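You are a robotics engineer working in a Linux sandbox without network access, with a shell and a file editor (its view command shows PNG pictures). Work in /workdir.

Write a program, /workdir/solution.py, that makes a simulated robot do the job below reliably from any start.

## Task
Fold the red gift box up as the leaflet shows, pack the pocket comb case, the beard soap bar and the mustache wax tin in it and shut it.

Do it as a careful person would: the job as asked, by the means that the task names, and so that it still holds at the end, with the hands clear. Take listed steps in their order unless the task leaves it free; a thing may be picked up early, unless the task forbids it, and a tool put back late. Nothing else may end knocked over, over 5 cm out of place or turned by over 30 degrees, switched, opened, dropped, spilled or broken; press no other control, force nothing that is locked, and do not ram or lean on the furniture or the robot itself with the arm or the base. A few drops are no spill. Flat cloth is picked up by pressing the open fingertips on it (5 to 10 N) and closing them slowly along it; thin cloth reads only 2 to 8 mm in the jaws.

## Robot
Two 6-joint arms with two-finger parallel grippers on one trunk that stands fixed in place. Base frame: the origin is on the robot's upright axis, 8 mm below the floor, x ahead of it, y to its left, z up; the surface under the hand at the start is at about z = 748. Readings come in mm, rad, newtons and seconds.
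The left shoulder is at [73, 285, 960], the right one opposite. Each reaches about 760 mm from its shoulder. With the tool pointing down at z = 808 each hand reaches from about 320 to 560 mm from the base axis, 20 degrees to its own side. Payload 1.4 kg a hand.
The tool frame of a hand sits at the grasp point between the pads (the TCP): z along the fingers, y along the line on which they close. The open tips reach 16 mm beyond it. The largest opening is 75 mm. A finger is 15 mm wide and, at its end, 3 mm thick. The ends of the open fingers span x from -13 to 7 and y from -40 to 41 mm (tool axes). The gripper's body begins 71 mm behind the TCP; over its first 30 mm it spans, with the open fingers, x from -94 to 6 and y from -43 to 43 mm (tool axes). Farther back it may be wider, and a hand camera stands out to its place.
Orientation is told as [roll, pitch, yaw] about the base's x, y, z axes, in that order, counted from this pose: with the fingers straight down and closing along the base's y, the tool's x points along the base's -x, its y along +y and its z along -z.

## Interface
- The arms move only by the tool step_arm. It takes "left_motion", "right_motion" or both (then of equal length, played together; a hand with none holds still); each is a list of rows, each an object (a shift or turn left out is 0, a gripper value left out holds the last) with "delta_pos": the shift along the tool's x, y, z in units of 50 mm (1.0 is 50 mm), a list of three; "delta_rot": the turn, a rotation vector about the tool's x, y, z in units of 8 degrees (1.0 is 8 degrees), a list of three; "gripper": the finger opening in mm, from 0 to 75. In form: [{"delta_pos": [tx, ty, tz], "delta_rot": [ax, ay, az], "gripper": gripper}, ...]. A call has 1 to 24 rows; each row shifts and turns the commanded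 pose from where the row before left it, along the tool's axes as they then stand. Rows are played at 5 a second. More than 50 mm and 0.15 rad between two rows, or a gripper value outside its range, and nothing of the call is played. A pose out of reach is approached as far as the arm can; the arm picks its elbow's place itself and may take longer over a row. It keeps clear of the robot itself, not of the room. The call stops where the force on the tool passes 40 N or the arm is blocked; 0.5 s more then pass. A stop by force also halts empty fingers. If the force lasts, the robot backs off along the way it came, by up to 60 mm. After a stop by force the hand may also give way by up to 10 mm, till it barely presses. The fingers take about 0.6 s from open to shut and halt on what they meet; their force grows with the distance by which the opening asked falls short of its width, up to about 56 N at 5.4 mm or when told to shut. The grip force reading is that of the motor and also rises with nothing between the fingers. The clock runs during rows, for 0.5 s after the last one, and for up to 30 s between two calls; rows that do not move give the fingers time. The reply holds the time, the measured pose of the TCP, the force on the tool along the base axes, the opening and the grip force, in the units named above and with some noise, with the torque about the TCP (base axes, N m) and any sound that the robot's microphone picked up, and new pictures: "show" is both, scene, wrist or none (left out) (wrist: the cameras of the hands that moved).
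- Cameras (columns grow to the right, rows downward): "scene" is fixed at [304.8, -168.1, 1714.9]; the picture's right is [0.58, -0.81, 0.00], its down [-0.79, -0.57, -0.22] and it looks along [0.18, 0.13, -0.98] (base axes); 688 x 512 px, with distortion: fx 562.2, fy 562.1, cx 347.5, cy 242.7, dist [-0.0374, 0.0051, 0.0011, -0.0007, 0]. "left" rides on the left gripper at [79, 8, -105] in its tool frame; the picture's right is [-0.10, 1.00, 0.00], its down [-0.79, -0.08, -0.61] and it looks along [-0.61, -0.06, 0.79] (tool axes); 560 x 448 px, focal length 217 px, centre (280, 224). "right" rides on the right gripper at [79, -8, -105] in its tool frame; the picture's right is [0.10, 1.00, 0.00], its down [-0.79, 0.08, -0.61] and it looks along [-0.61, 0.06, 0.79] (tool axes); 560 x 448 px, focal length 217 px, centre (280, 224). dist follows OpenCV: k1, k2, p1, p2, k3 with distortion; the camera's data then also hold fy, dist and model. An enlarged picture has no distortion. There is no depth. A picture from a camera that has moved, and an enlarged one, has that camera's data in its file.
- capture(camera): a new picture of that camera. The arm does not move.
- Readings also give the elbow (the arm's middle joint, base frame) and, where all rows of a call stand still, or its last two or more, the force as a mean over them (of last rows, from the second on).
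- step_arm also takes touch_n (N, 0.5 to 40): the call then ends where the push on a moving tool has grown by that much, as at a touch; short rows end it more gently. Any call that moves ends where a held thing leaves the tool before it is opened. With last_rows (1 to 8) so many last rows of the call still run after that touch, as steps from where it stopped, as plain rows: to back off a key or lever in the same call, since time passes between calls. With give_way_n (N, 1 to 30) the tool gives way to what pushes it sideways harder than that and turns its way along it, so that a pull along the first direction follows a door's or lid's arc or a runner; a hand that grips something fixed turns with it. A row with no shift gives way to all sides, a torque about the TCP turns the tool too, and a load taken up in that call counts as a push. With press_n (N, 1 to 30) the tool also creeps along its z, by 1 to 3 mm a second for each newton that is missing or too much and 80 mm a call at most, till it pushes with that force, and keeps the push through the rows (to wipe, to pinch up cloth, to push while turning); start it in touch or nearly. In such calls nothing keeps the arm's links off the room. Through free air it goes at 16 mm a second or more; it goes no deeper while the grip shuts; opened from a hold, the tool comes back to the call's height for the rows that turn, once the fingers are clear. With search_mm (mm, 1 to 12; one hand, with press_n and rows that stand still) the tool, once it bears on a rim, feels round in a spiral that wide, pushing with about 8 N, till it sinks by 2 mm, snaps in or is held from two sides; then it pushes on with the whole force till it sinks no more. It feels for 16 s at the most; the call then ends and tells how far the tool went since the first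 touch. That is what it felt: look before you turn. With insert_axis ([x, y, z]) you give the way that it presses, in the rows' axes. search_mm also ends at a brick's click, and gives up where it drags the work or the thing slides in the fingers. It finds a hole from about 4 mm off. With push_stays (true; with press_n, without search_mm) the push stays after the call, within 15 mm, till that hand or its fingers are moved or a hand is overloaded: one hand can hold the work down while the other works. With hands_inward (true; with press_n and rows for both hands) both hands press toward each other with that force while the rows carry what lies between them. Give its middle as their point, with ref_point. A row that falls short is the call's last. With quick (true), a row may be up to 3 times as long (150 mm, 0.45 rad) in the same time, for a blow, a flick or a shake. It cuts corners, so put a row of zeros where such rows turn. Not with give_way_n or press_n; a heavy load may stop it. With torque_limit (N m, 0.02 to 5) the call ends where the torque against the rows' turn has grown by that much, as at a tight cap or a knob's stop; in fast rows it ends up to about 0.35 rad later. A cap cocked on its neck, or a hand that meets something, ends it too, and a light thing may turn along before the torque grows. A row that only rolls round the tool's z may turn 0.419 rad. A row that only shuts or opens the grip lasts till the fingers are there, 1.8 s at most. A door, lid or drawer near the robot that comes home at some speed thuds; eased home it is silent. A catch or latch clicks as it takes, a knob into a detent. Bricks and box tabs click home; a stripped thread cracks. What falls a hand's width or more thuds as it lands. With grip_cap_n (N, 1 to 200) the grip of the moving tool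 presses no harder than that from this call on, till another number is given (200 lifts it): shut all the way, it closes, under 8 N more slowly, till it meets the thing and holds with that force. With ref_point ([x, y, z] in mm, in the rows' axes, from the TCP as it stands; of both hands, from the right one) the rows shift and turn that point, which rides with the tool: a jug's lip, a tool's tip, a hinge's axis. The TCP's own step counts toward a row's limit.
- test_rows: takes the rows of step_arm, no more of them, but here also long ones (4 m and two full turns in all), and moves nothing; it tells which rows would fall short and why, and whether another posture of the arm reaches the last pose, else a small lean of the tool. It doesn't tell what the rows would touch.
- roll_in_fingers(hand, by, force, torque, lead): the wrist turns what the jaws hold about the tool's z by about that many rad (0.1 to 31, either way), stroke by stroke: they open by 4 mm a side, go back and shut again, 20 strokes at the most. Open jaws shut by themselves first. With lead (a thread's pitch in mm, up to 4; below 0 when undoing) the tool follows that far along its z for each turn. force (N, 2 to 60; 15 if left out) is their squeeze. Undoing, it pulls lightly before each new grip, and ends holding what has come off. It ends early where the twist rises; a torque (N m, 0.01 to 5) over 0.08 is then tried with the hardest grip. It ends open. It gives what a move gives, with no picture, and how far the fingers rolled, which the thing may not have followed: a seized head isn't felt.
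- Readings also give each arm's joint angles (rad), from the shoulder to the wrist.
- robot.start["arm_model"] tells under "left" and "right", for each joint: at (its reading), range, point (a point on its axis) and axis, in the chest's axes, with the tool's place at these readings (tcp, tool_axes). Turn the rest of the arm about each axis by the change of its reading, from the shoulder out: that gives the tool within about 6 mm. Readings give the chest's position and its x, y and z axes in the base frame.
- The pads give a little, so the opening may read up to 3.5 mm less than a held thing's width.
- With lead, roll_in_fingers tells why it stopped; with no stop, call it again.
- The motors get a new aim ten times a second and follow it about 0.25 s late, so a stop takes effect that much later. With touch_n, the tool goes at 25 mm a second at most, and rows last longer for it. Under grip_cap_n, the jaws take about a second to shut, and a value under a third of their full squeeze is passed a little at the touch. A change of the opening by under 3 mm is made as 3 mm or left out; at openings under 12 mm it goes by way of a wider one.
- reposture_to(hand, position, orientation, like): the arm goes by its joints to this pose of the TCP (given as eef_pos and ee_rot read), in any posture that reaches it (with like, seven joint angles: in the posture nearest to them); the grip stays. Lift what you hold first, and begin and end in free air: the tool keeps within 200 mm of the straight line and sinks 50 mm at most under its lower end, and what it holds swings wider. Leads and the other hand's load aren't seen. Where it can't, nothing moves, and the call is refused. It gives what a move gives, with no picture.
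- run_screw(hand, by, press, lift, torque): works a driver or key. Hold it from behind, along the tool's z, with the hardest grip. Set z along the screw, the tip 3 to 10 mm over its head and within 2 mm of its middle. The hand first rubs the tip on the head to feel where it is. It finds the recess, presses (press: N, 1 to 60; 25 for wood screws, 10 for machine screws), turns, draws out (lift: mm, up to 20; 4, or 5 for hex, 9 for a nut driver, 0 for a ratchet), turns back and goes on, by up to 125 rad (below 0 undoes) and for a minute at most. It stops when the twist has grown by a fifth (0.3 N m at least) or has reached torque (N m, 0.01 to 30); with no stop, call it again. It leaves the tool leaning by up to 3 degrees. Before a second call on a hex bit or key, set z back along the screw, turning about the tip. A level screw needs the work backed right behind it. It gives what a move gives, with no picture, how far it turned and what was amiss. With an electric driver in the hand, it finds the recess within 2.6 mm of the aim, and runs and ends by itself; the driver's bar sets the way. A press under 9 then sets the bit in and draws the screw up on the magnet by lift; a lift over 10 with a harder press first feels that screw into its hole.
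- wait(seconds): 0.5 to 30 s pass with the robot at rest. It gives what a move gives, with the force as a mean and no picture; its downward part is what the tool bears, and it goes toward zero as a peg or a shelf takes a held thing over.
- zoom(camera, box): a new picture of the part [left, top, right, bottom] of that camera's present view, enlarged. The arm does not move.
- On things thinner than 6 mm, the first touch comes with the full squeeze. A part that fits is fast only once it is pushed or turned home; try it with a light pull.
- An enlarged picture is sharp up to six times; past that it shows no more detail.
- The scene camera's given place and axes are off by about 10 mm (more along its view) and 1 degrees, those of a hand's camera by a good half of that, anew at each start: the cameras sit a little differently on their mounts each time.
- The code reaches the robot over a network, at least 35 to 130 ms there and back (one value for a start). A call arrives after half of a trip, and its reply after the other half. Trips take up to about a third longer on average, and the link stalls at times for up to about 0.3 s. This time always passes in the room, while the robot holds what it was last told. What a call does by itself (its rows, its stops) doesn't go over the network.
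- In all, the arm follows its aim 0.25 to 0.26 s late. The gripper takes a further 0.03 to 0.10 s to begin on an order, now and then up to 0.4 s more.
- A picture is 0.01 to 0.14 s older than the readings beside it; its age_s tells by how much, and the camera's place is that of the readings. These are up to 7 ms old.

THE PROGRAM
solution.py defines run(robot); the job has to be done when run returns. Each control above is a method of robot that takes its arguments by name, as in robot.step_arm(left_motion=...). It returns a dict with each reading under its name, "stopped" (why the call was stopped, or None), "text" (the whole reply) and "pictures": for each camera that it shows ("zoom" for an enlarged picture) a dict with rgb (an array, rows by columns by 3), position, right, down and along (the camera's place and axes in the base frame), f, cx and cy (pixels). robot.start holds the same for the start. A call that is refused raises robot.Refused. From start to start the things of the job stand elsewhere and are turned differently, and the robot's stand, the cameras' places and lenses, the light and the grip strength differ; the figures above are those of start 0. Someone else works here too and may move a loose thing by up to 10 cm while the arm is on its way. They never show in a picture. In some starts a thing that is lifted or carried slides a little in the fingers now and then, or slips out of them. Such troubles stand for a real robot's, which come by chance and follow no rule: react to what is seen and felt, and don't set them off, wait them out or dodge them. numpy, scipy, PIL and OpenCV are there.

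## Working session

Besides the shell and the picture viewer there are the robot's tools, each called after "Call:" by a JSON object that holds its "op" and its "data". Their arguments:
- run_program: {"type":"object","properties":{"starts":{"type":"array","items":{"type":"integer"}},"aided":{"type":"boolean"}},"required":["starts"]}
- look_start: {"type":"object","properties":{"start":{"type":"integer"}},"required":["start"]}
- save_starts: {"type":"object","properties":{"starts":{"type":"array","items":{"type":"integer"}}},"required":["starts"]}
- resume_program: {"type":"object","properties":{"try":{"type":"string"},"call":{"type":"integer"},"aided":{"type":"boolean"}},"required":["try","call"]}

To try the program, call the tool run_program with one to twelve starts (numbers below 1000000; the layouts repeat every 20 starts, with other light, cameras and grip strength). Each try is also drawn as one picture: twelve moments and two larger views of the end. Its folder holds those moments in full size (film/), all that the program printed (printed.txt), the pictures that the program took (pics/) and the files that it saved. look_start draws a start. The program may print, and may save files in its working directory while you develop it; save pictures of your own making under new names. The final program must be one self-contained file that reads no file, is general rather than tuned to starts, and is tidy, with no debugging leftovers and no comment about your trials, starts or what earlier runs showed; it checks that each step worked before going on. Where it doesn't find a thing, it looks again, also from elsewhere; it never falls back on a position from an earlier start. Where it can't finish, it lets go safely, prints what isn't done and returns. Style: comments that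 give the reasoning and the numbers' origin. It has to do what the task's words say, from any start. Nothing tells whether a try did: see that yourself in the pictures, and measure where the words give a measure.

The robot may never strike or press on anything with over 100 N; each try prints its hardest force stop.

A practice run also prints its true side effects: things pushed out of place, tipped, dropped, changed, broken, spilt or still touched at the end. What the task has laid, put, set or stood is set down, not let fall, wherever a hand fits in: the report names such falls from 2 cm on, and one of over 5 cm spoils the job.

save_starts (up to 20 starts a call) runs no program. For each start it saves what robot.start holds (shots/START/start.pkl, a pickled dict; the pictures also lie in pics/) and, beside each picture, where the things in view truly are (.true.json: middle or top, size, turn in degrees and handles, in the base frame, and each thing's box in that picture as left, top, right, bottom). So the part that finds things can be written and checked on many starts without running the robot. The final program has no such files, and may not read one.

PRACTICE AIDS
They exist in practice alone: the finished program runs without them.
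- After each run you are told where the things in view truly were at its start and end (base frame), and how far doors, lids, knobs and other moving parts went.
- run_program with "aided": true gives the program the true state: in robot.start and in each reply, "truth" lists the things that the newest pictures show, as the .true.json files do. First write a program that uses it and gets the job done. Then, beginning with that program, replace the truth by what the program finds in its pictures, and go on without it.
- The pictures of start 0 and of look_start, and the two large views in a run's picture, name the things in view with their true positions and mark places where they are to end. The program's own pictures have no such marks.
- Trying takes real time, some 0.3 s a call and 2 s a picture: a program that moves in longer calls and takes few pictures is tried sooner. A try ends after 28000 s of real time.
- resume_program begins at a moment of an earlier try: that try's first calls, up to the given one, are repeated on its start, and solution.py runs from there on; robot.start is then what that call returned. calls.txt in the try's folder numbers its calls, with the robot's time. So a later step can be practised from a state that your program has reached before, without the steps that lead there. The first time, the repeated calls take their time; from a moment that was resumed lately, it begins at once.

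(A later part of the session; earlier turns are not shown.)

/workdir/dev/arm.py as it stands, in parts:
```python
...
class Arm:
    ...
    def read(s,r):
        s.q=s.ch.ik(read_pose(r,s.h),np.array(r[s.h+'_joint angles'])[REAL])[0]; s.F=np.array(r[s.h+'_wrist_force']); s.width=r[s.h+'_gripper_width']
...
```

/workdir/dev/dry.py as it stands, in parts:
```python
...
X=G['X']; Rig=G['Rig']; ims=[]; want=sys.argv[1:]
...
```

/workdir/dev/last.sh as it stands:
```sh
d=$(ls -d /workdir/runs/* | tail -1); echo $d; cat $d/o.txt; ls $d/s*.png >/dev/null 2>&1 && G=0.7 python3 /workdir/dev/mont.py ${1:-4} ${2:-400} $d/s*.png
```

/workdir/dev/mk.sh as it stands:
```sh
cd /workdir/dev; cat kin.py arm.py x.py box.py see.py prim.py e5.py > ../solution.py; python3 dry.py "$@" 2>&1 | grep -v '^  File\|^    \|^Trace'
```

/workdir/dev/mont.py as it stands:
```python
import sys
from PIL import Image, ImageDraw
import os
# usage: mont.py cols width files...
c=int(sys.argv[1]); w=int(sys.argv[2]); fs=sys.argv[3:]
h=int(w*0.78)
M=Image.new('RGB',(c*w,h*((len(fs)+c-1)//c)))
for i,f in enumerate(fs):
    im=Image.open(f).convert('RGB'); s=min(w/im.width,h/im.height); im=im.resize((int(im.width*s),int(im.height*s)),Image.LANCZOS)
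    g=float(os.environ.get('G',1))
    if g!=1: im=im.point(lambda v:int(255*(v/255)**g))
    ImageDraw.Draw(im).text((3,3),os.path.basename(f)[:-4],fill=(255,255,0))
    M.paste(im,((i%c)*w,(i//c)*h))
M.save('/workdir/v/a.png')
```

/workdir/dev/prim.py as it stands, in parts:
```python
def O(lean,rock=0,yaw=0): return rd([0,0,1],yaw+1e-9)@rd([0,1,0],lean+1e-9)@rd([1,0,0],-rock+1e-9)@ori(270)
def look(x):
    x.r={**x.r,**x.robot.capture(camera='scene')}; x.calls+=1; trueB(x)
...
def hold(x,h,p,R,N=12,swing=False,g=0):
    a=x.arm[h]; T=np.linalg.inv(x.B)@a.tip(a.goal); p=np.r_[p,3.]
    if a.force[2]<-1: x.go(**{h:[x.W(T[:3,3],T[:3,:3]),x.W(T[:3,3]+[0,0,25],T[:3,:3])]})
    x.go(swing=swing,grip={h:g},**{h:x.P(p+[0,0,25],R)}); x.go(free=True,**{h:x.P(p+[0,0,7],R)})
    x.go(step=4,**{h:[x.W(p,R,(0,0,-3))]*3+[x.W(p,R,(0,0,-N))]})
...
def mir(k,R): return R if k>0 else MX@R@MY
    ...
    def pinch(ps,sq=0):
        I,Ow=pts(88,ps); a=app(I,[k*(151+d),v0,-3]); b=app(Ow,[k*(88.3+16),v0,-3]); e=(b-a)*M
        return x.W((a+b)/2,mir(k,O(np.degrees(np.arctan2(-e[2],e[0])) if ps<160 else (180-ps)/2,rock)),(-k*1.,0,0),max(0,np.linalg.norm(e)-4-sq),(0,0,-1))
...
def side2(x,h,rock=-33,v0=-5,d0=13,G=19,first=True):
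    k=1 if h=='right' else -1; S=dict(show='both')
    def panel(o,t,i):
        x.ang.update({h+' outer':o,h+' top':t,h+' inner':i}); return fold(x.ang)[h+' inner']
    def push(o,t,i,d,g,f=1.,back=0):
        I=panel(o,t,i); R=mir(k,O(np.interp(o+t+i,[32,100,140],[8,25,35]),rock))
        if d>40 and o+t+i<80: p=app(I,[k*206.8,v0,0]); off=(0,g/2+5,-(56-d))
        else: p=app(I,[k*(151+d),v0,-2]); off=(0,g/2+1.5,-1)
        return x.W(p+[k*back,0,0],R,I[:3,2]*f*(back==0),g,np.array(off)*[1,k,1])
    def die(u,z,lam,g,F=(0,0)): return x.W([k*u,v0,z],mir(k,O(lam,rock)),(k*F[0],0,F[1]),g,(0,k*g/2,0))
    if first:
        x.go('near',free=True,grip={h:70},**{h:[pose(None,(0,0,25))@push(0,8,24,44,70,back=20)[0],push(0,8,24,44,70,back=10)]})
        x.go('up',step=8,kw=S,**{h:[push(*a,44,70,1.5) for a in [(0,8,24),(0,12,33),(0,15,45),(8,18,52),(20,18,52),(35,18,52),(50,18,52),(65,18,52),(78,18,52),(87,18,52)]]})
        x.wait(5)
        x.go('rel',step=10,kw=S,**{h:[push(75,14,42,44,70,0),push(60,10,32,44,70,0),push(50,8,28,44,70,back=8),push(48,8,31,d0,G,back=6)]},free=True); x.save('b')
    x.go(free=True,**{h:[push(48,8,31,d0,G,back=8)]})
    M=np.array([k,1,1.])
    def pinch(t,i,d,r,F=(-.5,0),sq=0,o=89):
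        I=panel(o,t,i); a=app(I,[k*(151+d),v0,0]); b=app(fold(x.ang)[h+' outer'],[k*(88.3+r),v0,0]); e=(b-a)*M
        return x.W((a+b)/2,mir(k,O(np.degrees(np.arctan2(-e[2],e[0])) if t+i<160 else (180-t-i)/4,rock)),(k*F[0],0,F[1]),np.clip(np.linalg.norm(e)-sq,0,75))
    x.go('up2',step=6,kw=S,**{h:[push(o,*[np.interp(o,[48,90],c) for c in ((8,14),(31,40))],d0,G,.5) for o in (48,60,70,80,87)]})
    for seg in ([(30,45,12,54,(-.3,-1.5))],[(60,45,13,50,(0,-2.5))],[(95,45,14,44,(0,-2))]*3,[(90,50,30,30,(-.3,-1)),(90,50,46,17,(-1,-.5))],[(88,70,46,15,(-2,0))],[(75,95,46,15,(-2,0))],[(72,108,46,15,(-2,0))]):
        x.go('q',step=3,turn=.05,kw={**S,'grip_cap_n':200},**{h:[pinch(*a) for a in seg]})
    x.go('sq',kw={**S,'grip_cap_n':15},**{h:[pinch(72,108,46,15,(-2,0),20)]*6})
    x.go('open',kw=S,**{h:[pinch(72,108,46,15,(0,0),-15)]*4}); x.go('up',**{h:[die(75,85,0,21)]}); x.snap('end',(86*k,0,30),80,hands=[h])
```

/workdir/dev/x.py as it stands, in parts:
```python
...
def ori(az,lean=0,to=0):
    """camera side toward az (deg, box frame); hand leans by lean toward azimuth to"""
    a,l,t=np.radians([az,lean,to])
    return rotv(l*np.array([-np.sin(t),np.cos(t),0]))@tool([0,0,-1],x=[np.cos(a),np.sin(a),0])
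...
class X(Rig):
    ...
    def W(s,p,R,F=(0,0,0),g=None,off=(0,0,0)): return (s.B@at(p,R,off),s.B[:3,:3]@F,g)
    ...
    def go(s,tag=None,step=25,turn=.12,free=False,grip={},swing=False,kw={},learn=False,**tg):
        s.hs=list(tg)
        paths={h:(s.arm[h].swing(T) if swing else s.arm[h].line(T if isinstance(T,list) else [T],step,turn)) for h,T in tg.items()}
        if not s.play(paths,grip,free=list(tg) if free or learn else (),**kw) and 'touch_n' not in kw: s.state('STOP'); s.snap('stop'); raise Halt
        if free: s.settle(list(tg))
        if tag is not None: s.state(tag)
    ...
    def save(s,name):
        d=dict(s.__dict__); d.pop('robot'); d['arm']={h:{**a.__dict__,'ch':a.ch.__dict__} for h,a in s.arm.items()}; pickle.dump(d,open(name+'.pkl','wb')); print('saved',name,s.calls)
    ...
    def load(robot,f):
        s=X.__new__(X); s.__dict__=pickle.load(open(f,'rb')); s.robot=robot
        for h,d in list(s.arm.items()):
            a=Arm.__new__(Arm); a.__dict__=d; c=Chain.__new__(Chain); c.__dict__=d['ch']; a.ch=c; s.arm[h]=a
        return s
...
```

```bash
cd /workdir/dev
python3 - <<'E'
s=open('prim.py').read()
a=s.index("    for seg in ([(30,45,12,54")
s=s[:a]+'''    for seg in ([(30,45,12,54,(-.3,-1.5)),(60,45,13,50,(0,-2.5))]+[(95,45,14,44,(0,-2))]*3,[(90,50,30,30,(-.3,-1)),(90,50,47,17,(-.5,-.5))]):
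        x.go('q',step=3,turn=.05,kw={**S,'grip_cap_n':200},**{h:[pinch(*a) for a in seg]})
    x.save('b')
    for a in ((64,16,4,36,(1,0)),(72,15,2,30,(2,1)),(78,15,0,24,(3,1.5)),(83,15,0,16,(4,1.5))): x.go('f',step=3,turn=.05,kw=S,**{h:[die(*a)]})
    x.go('sq',kw={**S,'grip_cap_n':10},**{h:[die(86,15,0,0)]*6})
    x.go('c2',kw={**S,'grip_cap_n':3},**{h:[die(86,15,0,0)]*5})
    for z in (12,9,6): x.go('dn',kw=S,**{h:[die(86,z,0,0,(0,-3))]*4})
    x.go('open',kw=S,**{h:[die(86,12,0,0)]+[die(76,12,0,20)]*4}); x.go('up',**{h:[die(75,85,0,21)]})
'''
open('prim.py','w').write(s)
E
cat > e5.py <<'E'
def run(robot):
    x=X.load(robot,'/workdir/runs/056_start2/b.pkl')
    side2(x,'right',first=False); x.save('a')
E
sh mk.sh | grep WARN
```

```text
(no output)
```

Call:
{"op": "resume_program", "data": {"try": "056_start2", "call": 226, "aided": true}}

```text
start 2: the program ran to its end; ended at 438 s after 18 calls; force stops 0; side effects: gift box is still touched; picture: runs/069_start2/film.png
truly, at the start (base frame, mm): red gift box middle [294.0, -11.0, 740.0], turned -96.0 degrees; pocket comb case middle [451.0, -274.0, 747.0], turned 103.0 degrees; red gift box inside top [298.0, -12.0, 741.0], turned -96.0 degrees; beard soap bar middle [376.0, -442.0, 749.0], turned -41.0 degrees; mustache wax tin middle [416.0, 338.0, 748.0], turned 178.0 degrees; red gift box front wall middle [210.0, -2.0, 740.0], turned to 0.0 degrees (shut 90.0, open 0.0); red gift box left outer wall middle [306.0, 106.0, 740.0], turned to -0.0 degrees (shut 90.0, open 0.0); red gift box left front ear middle [223.0, 107.0, 740.0], turned to -0.0 degrees (shut 90.0, open 0.0); red gift box left wall top middle [310.0, 137.0, 740.0], turned to 0.0 degrees (shut 90.0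, open 0.0); red gift box right wall top middle [279.0, -159.0, 740.0], turned to 0.0 degrees (shut 90.0, open 0.0); red gift box right inner wall middle [276.0, -190.0, 740.0], turned to 0.0 degrees (shut 90.0, open 0.0); red gift box back wall middle [379.0, -20.0, 740.0], turned to -0.0 degrees (shut 90.0, open 0.0); red gift box right outer wall middle [282.0, -128.0, 740.0], turned to -0.0 degrees (shut 90.0, open 0.0); red gift box left back ear middle [389.0, 90.0, 740.0], turned to 0.0 degrees (shut 90.0, open 0.0); red gift box left inner wall middle [313.0, 167.0, 740.0], turned to 0.0 degrees (shut 90.0, open 0.0); red gift box right back ear middle [366.0, -130.0, 740.0], turned to 0.0 degrees (shut 90.0, open 0.0)
truly, at the end (base frame, mm): red gift box middle [389.0, -4.0, 740.0], turned -89.0 degrees; pocket comb case middle [451.0, -274.0, 747.0], turned 103.0 degrees; red gift box inside top [393.0, -4.0, 741.0], turned -89.0 degrees; beard soap bar middle [376.0, -442.0, 749.0], turned -41.0 degrees; mustache wax tin middle [416.0, 338.0, 748.0], turned 178.0 degrees; red gift box right inner wall middle [391.0, -101.0, 802.0], turned to 48.5 degrees (shut 90.0, open 0.0); red gift box front wall middle [331.0, -5.0, 769.0], turned to 87.5 degrees (shut 90.0, open 0.0); red gift box right wall top middle [391.0, -128.0, 788.0], turned to 54.8 degrees (shut 90.0, open 0.0); red gift box right front ear middle [358.0, -91.0, 769.0], turned to 89.3 degrees (shut 90.0, open 0.0); red gift box right outer wall middle [391.0, -110.0, 763.0], turned to 51.3 degrees (shut 90.0, open 0.0); red gift box left outer wall middle [386.0, 114.0, 740.0], turned to 0.0 degrees (shut 90.0, open 0.0); red gift box back wall middle [446.0, -3.0, 769.0], turned to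 86.8 degrees (shut 90.0, open 0.0); red gift box right lid wing middle [453.0, -104.0, 855.0], turned to -2.3 degrees (shut 90.0, open 0.0); red gift box right back ear middle [423.0, -89.0, 769.0], turned to 89.3 degrees (shut 90.0, open 0.0); red gift box left front ear middle [323.0, 105.0, 768.0], turned to -14.8 degrees (shut 90.0, open 0.0); red gift box left back ear middle [454.0, 106.0, 767.0], turned to -24.6 degrees (shut 90.0, open 0.0)
truly, parts that move: red gift box front wall turns from 90 (shut) to 0 (open) degrees: 0 at the start, 0 to 87.8 on the way, 87.5 at the end; red gift box left outer wall turns from 90 (shut) to 0 (open) degrees: -0 at the start, -0 to -0 on the way, 0 at the end; red gift box left front ear turns from 90 (shut) to 0 (open) degrees: -0 at the start, -14.8 to -0 on the way, -14.8 at the end; red gift box left wall top turns from 90 (shut) to 0 (open) degrees: 0 at the start, 0 to 0 on the way, 0 at the end; red gift box right wall top turns from 90 (shut) to 0 (open) degrees: 0 at the start, 0 to 98.5 on the way, 54.8 at the end; red gift box right inner wall turns from 90 (shut) to 0 (open) degrees: 0 at the start, 0 to 84.3 on the way, 48.5 at the end; red gift box back wall turns from 90 (shut) to 0 (open) degrees: -0 at the start, -0 to 86.9 on the way, 86.8 at the end; red gift box right outer wall turns from 90 (shut) to 0 (open) degrees: -0 at the start, -0 to 90.5 on the way, 51.3 at the end
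```

```bash
cd /workdir; sh dev/last.sh 2 560 | sed 's/box.*Lfe=-15//' | cut -c1-250
```

```text
/workdir/runs/069_start2
231 up2 R[95.1 -3.  65.8] g19 F[1 0 2]  Rbe=95 Rfe=93 Riw=33 Rlg=-2 Row=90 Rwt=11 bw=87 fw=88
232 q R[82.8 -2.5 48.4] g17 F[1 0 1]  Rbe=90 Rfe=90 Riw=57 Rlg=-2 Row=88 Rwt=87 bw=87 fw=88
233 q R[71.1 -3.2 23.3] g37 F[1 0 1]  Rbe=90 Rfe=90 Riw=54 Rlg=-2 Row=89 Rwt=88 bw=87 fw=88
saved b 233
234 f R[81.3 -4.  16. ] g37 F[ 1 -1  0]  Rbe=89 Rfe=89 Riw=63 Rlg=-2 Row=89 Rwt=94 bw=87 fw=88
235 f R[86.4 -3.5 15.7] g30 F[-1 -1  0]  Rbe=89 Rfe=89 Riw=66 Rlg=-2 Row=89 Rwt=98 bw=87 fw=88
236 f R[85.6 -3.  17.3] g24 F[-3  0  0]  Rbe=89 Rfe=89 Riw=66 Rlg=-2 Row=89 Rwt=98 bw=87 fw=88
237 f R[84.6 -3.4 17.5] g17 F[-3 -1  2]  Rbe=89 Rfe=89 Riw=74 Rlg=-2 Row=89 Rwt=93 bw=87 fw=88
238 sq R[83.3 -2.9 17.9] g16 F[ 1 -2  4]  Rbe=90 Rfe=90 Riw=83 Rlg=-2 Row=90 Rwt=85 bw=87 fw=88
239 c2 R[83.1 -3.1 17.9] g15 F[ 1 -1  2]  Rbe=90 Rfe=90 Riw=83 Rlg=-2 Row=90 Rwt=85 bw=87 fw=88
240 dn R[83.  -3.6 17.1] g15 F[ 1 -1  5]  Rbe=90 Rfe=90 Riw=84 Rlg=-2 Row=90 Rwt=85 bw=87 fw=88
241 dn R[83.2 -3.2 16.5] g15 F[ 1 -2  7]  Rbe=90 Rfe=90 Riw=84 Rlg=-2 Row=90 Rwt=85 bw=87 fw=88
242 dn R[82.9 -3.2 15.6] g15 F[ 1 -3 11]  Rbe=90 Rfe=90 Riw=84 Rlg=-2 Row=90 Rwt=85 bw=87 fw=88
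243 open R[84.4 -3.3 16.6] g20 F[0 0 0]  Rbe=89 Rfe=89 Riw=81 Rlg=-2 Row=89 Rwt=86 bw=87 fw=88
244 up R[84.8 -4.6 85.6] g20 F[ 0  0 -2]  Rbe=89 Rfe=89 Riw=48 Rlg=-2 Row=51 Rwt=55 bw=87 fw=88
saved a 244
```

```bash
cd /workdir/dev; python3 - <<'E'
s=open('prim.py').read()
a=s.index("    for a in ((64,16,4,36")
s=s[:a]+'''    latch(x,h,rock,v0)
def latch(x,h,rock=-33,v0=-5,lam=-4):
    k=1 if h=='right' else -1; S=dict(show='both')
    def jaw(z,lam,g,F=(0,0),sq=0): return x.W([k*89.5,v0,z],mir(k,O(lam,rock)),(k*F[0],0,F[1]),g-sq,(0,-k*g/2,0))
    x.go('f',step=3,turn=.05,kw=S,**{h:[jaw(16,0,30),jaw(15,lam,25)]})
    for g in (20,15,10): x.go('f',step=2,turn=.05,kw={**S,'grip_cap_n':18},**{h:[jaw(15,lam,g)]*3})
    x.go('sq',kw={**S,'grip_cap_n':18},**{h:[jaw(15,lam,6,sq=6)]*4+[jaw(15,0,6,sq=6)]*2})
    x.go('c2',kw={**S,'grip_cap_n':3},**{h:[jaw(15,0,6,sq=6)]*5})
    for z in (12,9,6): x.go('dn',kw=S,**{h:[jaw(z,0,6,(0,-3),6)]*4})
    x.go('open',kw=S,**{h:[jaw(12,0,6,sq=6)]+[jaw(12,0,6,sq=-14)]*4}); x.go('up',**{h:[jaw(85,0,6,sq=-14)]})
'''
open('prim.py','w').write(s)
E
cat > e5.py <<'E'
def run(robot):
    x=X.load(robot,'/workdir/runs/069_start2/b.pkl'); hold(x,'left',(-48,-7),ori(171,28,198),12); look(x)
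    latch(x,'right'); x.save('a')
E
sh mk.sh | grep WARN
```

```text
(no output)
```

Call:
{"op": "resume_program", "data": {"try": "069_start2", "call": 233, "aided": true}}

```text
start 2: the program ran to its end; ended at 449 s after 19 calls; force stops 0; side effects: gift box is still touched; picture: runs/070_start2/film.png
truly, at the start (base frame, mm): red gift box middle [294.0, -11.0, 740.0], turned -96.0 degrees; pocket comb case middle [451.0, -274.0, 747.0], turned 103.0 degrees; red gift box inside top [298.0, -12.0, 741.0], turned -96.0 degrees; beard soap bar middle [376.0, -442.0, 749.0], turned -41.0 degrees; mustache wax tin middle [416.0, 338.0, 748.0], turned 178.0 degrees; red gift box front wall middle [210.0, -2.0, 740.0], turned to 0.0 degrees (shut 90.0, open 0.0); red gift box left outer wall middle [306.0, 106.0, 740.0], turned to -0.0 degrees (shut 90.0, open 0.0); red gift box left front ear middle [223.0, 107.0, 740.0], turned to -0.0 degrees (shut 90.0, open 0.0); red gift box left wall top middle [310.0, 137.0, 740.0], turned to 0.0 degrees (shut 90.0, open 0.0); red gift box right wall top middle [279.0, -159.0, 740.0], turned to 0.0 degrees (shut 90.0, open 0.0); red gift box right inner wall middle [276.0, -190.0, 740.0], turned to 0.0 degrees (shut 90.0, open 0.0); red gift box back wall middle [379.0, -20.0, 740.0], turned to -0.0 degrees (shut 90.0, open 0.0); red gift box right outer wall middle [282.0, -128.0, 740.0], turned to -0.0 degrees (shut 90.0, open 0.0); red gift box left back ear middle [389.0, 90.0, 740.0], turned to 0.0 degrees (shut 90.0, open 0.0); red gift box left inner wall middle [313.0, 167.0, 740.0], turned to 0.0 degrees (shut 90.0, open 0.0); red gift box right back ear middle [366.0, -130.0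, 740.0], turned to 0.0 degrees (shut 90.0, open 0.0)
truly, at the end (base frame, mm): red gift box middle [389.0, -1.0, 740.0], turned -88.0 degrees; pocket comb case middle [451.0, -274.0, 747.0], turned 103.0 degrees; red gift box inside top [393.0, -1.0, 741.0], turned -88.0 degrees; beard soap bar middle [376.0, -442.0, 749.0], turned -41.0 degrees; mustache wax tin middle [416.0, 338.0, 748.0], turned 178.0 degrees; red gift box right wall top middle [392.0, -87.0, 799.0], turned to 86.9 degrees (shut 90.0, open 0.0); red gift box left outer wall middle [386.0, 117.0, 740.0], turned to 0.2 degrees (shut 90.0, open 0.0); red gift box right inner wall middle [392.0, -84.0, 770.0], turned to 92.3 degrees (shut 90.0, open 0.0); red gift box right outer wall middle [392.0, -89.0, 770.0], turned to 89.5 degrees (shut 90.0, open 0.0); red gift box right front ear middle [359.0, -88.0, 769.0], turned to 89.5 degrees (shut 90.0, open 0.0); red gift box front wall middle [332.0, -3.0, 769.0], turned to 87.4 degrees (shut 90.0, open 0.0); red gift box left front ear middle [322.0, 107.0, 767.0], turned to -14.7 degrees (shut 90.0, open 0.0); red gift box right lid wing middle [454.0, -101.0, 855.0], turned to -2.3 degrees (shut 90.0, open 0.0); red gift box right back ear middle [425.0, -86.0, 769.0], turned to 89.5 degrees (shut 90.0, open 0.0); red gift box back wall middle [447.0, 1.0, 769.0], turned to 86.7 degrees (shut 90.0, open 0.0); red gift box left back ear middle [454.0, 109.0, 767.0], turned to -24.6 degrees (shut 90.0, open 0.0)
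truly, parts that move: red gift box front wall turns from 90 (shut) to 0 (open) degrees: 0 at the start, 0 to 87.8 on the way, 87.4 at the end; red gift box left outer wall turns from 90 (shut) to 0 (open) degrees: -0 at the start, -0 to 0.4 on the way, 0.2 at the end; red gift box left front ear turns from 90 (shut) to 0 (open) degrees: -0 at the start, -14.8 to -0 on the way, -14.7 at the end; red gift box left wall top turns from 90 (shut) to 0 (open) degrees: 0 at the start, -0.2 to 0 on the way, -0.2 at the end; red gift box right wall top turns from 90 (shut) to 0 (open) degrees: 0 at the start, 0 to 87.9 on the way, 86.9 at the end; red gift box right inner wall turns from 90 (shut) to 0 (open) degrees: 0 at the start, 0 to 110.7 on the way, 92.3 at the end; red gift box back wall turns from 90 (shut) to 0 (open) degrees: -0 at the start, -0 to 86.9 on the way, 86.7 at the end; red gift box right outer wall turns from 90 (shut) to 0 (open) degrees: -0 at the start, -0 to 90.5 on the way, 89.5 at the end
```

```bash
cd /workdir; sh dev/last.sh 2 560 | sed 's/box.*Lfe=-15//' | cut -c1-250
```

```text
/workdir/runs/070_start2
240 f R[80.2 -2.4 16.6] g17 F[ 5 -2  2]  Rbe=93 Rfe=93 Riw=86 Rlg=-2 Row=90 Rwt=82 bw=87 fw=87
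241 f R[79.4 -3.  16.8] g20 F[-1  1  0]  Rbe=92 Rfe=92 Riw=80 Rlg=-2 Row=90 Rwt=87 bw=87 fw=87
  !! 242 ['stopped in row 5 (right hand): the held thing left the tool; the commanded pose is now the measured one']
243 f R[80.3 -3.6 17. ] g15 F[0 1 3]  Rbe=93 Rfe=93 Riw=93 Row=90 Rwt=78 bw=87 fw=87
  !! 244 ['stopped in row 4 (right hand): the held thing left the tool; the commanded pose is now the measured one']
245 f R[83.1 -2.5 16.7] g9 F[ 1  0 -1]  Rbe=91 Rfe=91 Riw=106 Row=90 Rwt=72 bw=87 fw=87
246 sq R[84.2 -2.  17.3] g6 F[-1  2  0]  Rbe=90 Rfe=90 Riw=111 Row=90 Rwt=69 bw=87 fw=87
247 c2 R[84.4 -1.9 17.2] g6 F[-1  1  1]  Rbe=90 Rfe=90 Riw=110 Row=90 Rwt=70 bw=87 fw=87
248 dn R[83.5 -3.  15.6] g6 F[ 0 -1  5]  Rbe=90 Rfe=90 Riw=104 Row=90 Rwt=76 bw=87 fw=87
249 dn R[83.5 -3.  14.1] g6 F[ 0 -3  8]  Rbe=90 Rfe=90 Riw=94 Row=90 Rwt=86 bw=87 fw=87
250 dn R[83.5 -2.6 11.6] g6 F[ 0 -1  7]  Rbe=90 Rfe=90 Riw=93 Row=90 Rwt=88 bw=87 fw=87
251 open R[86.5 -5.4 11.3] g20 F[ 0  0 -1]  Rbe=90 Rfe=90 Riw=92 Row=90 Rwt=87 bw=87 fw=87
252 up R[85.9 -6.5 83.6] g20 F[ 0  0 -1]  Rbe=90 Rfe=90 Riw=92 Rlg=-2 Row=90 Rwt=87 bw=87 fw=87
saved a 252
```

```bash
cd /workdir; ls dev; wc -l dev/*.py
```

```text
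arm.py
body.pkl
body.py
box.py
cal1.py
cal2.pkl
cal2.py
cal3.py
cal4.pkl
cal4.py
cal5.py
cal6.py
cal7.py
dry.py
e1.py
e2.py
e3.py
e4.py
e5.py
e6.py
fast.py
fine.py
geo.py
kin.py
last.sh
lay.py
lv.py
mk.sh
mont.py
ovl.py
p1.py
par.pkl
par2.pkl
prim.py
r1.py
r2.py
r3.py
r4.py
r5.py
r6.py
sc2.pkl
see.py
srch.py
stiff.py
t1.py
top.py
truthgeo.pkl
viz.py
wr.py
x.py
   98 dev/arm.py
   23 dev/body.py
   22 dev/box.py
   62 dev/cal1.py
   29 dev/cal2.py
   33 dev/cal3.py
   22 dev/cal4.py
   30 dev/cal5.py
   35 dev/cal6.py
   22 dev/cal7.py
   49 dev/dry.py
   39 dev/e1.py
   31 dev/e2.py
   29 dev/e3.py
   21 dev/e4.py
    3 dev/e5.py
   11 dev/e6.py
   38 dev/fast.py
    7 dev/fine.py
   38 dev/geo.py
   57 dev/kin.py
   17 dev/lay.py
   16 dev/lv.py
   14 dev/mont.py
   22 dev/ovl.py
   13 dev/p1.py
  188 dev/prim.py
   14 dev/r1.py
   24 dev/r2.py
   13 dev/r3.py
   24 dev/r4.py
   13 dev/r5.py
    7 dev/r6.py
  131 dev/see.py
   24 dev/srch.py
   11 dev/stiff.py
   11 dev/t1.py
   17 dev/top.py
   68 dev/viz.py
    8 dev/wr.py
   93 dev/x.py
 1427 total
```

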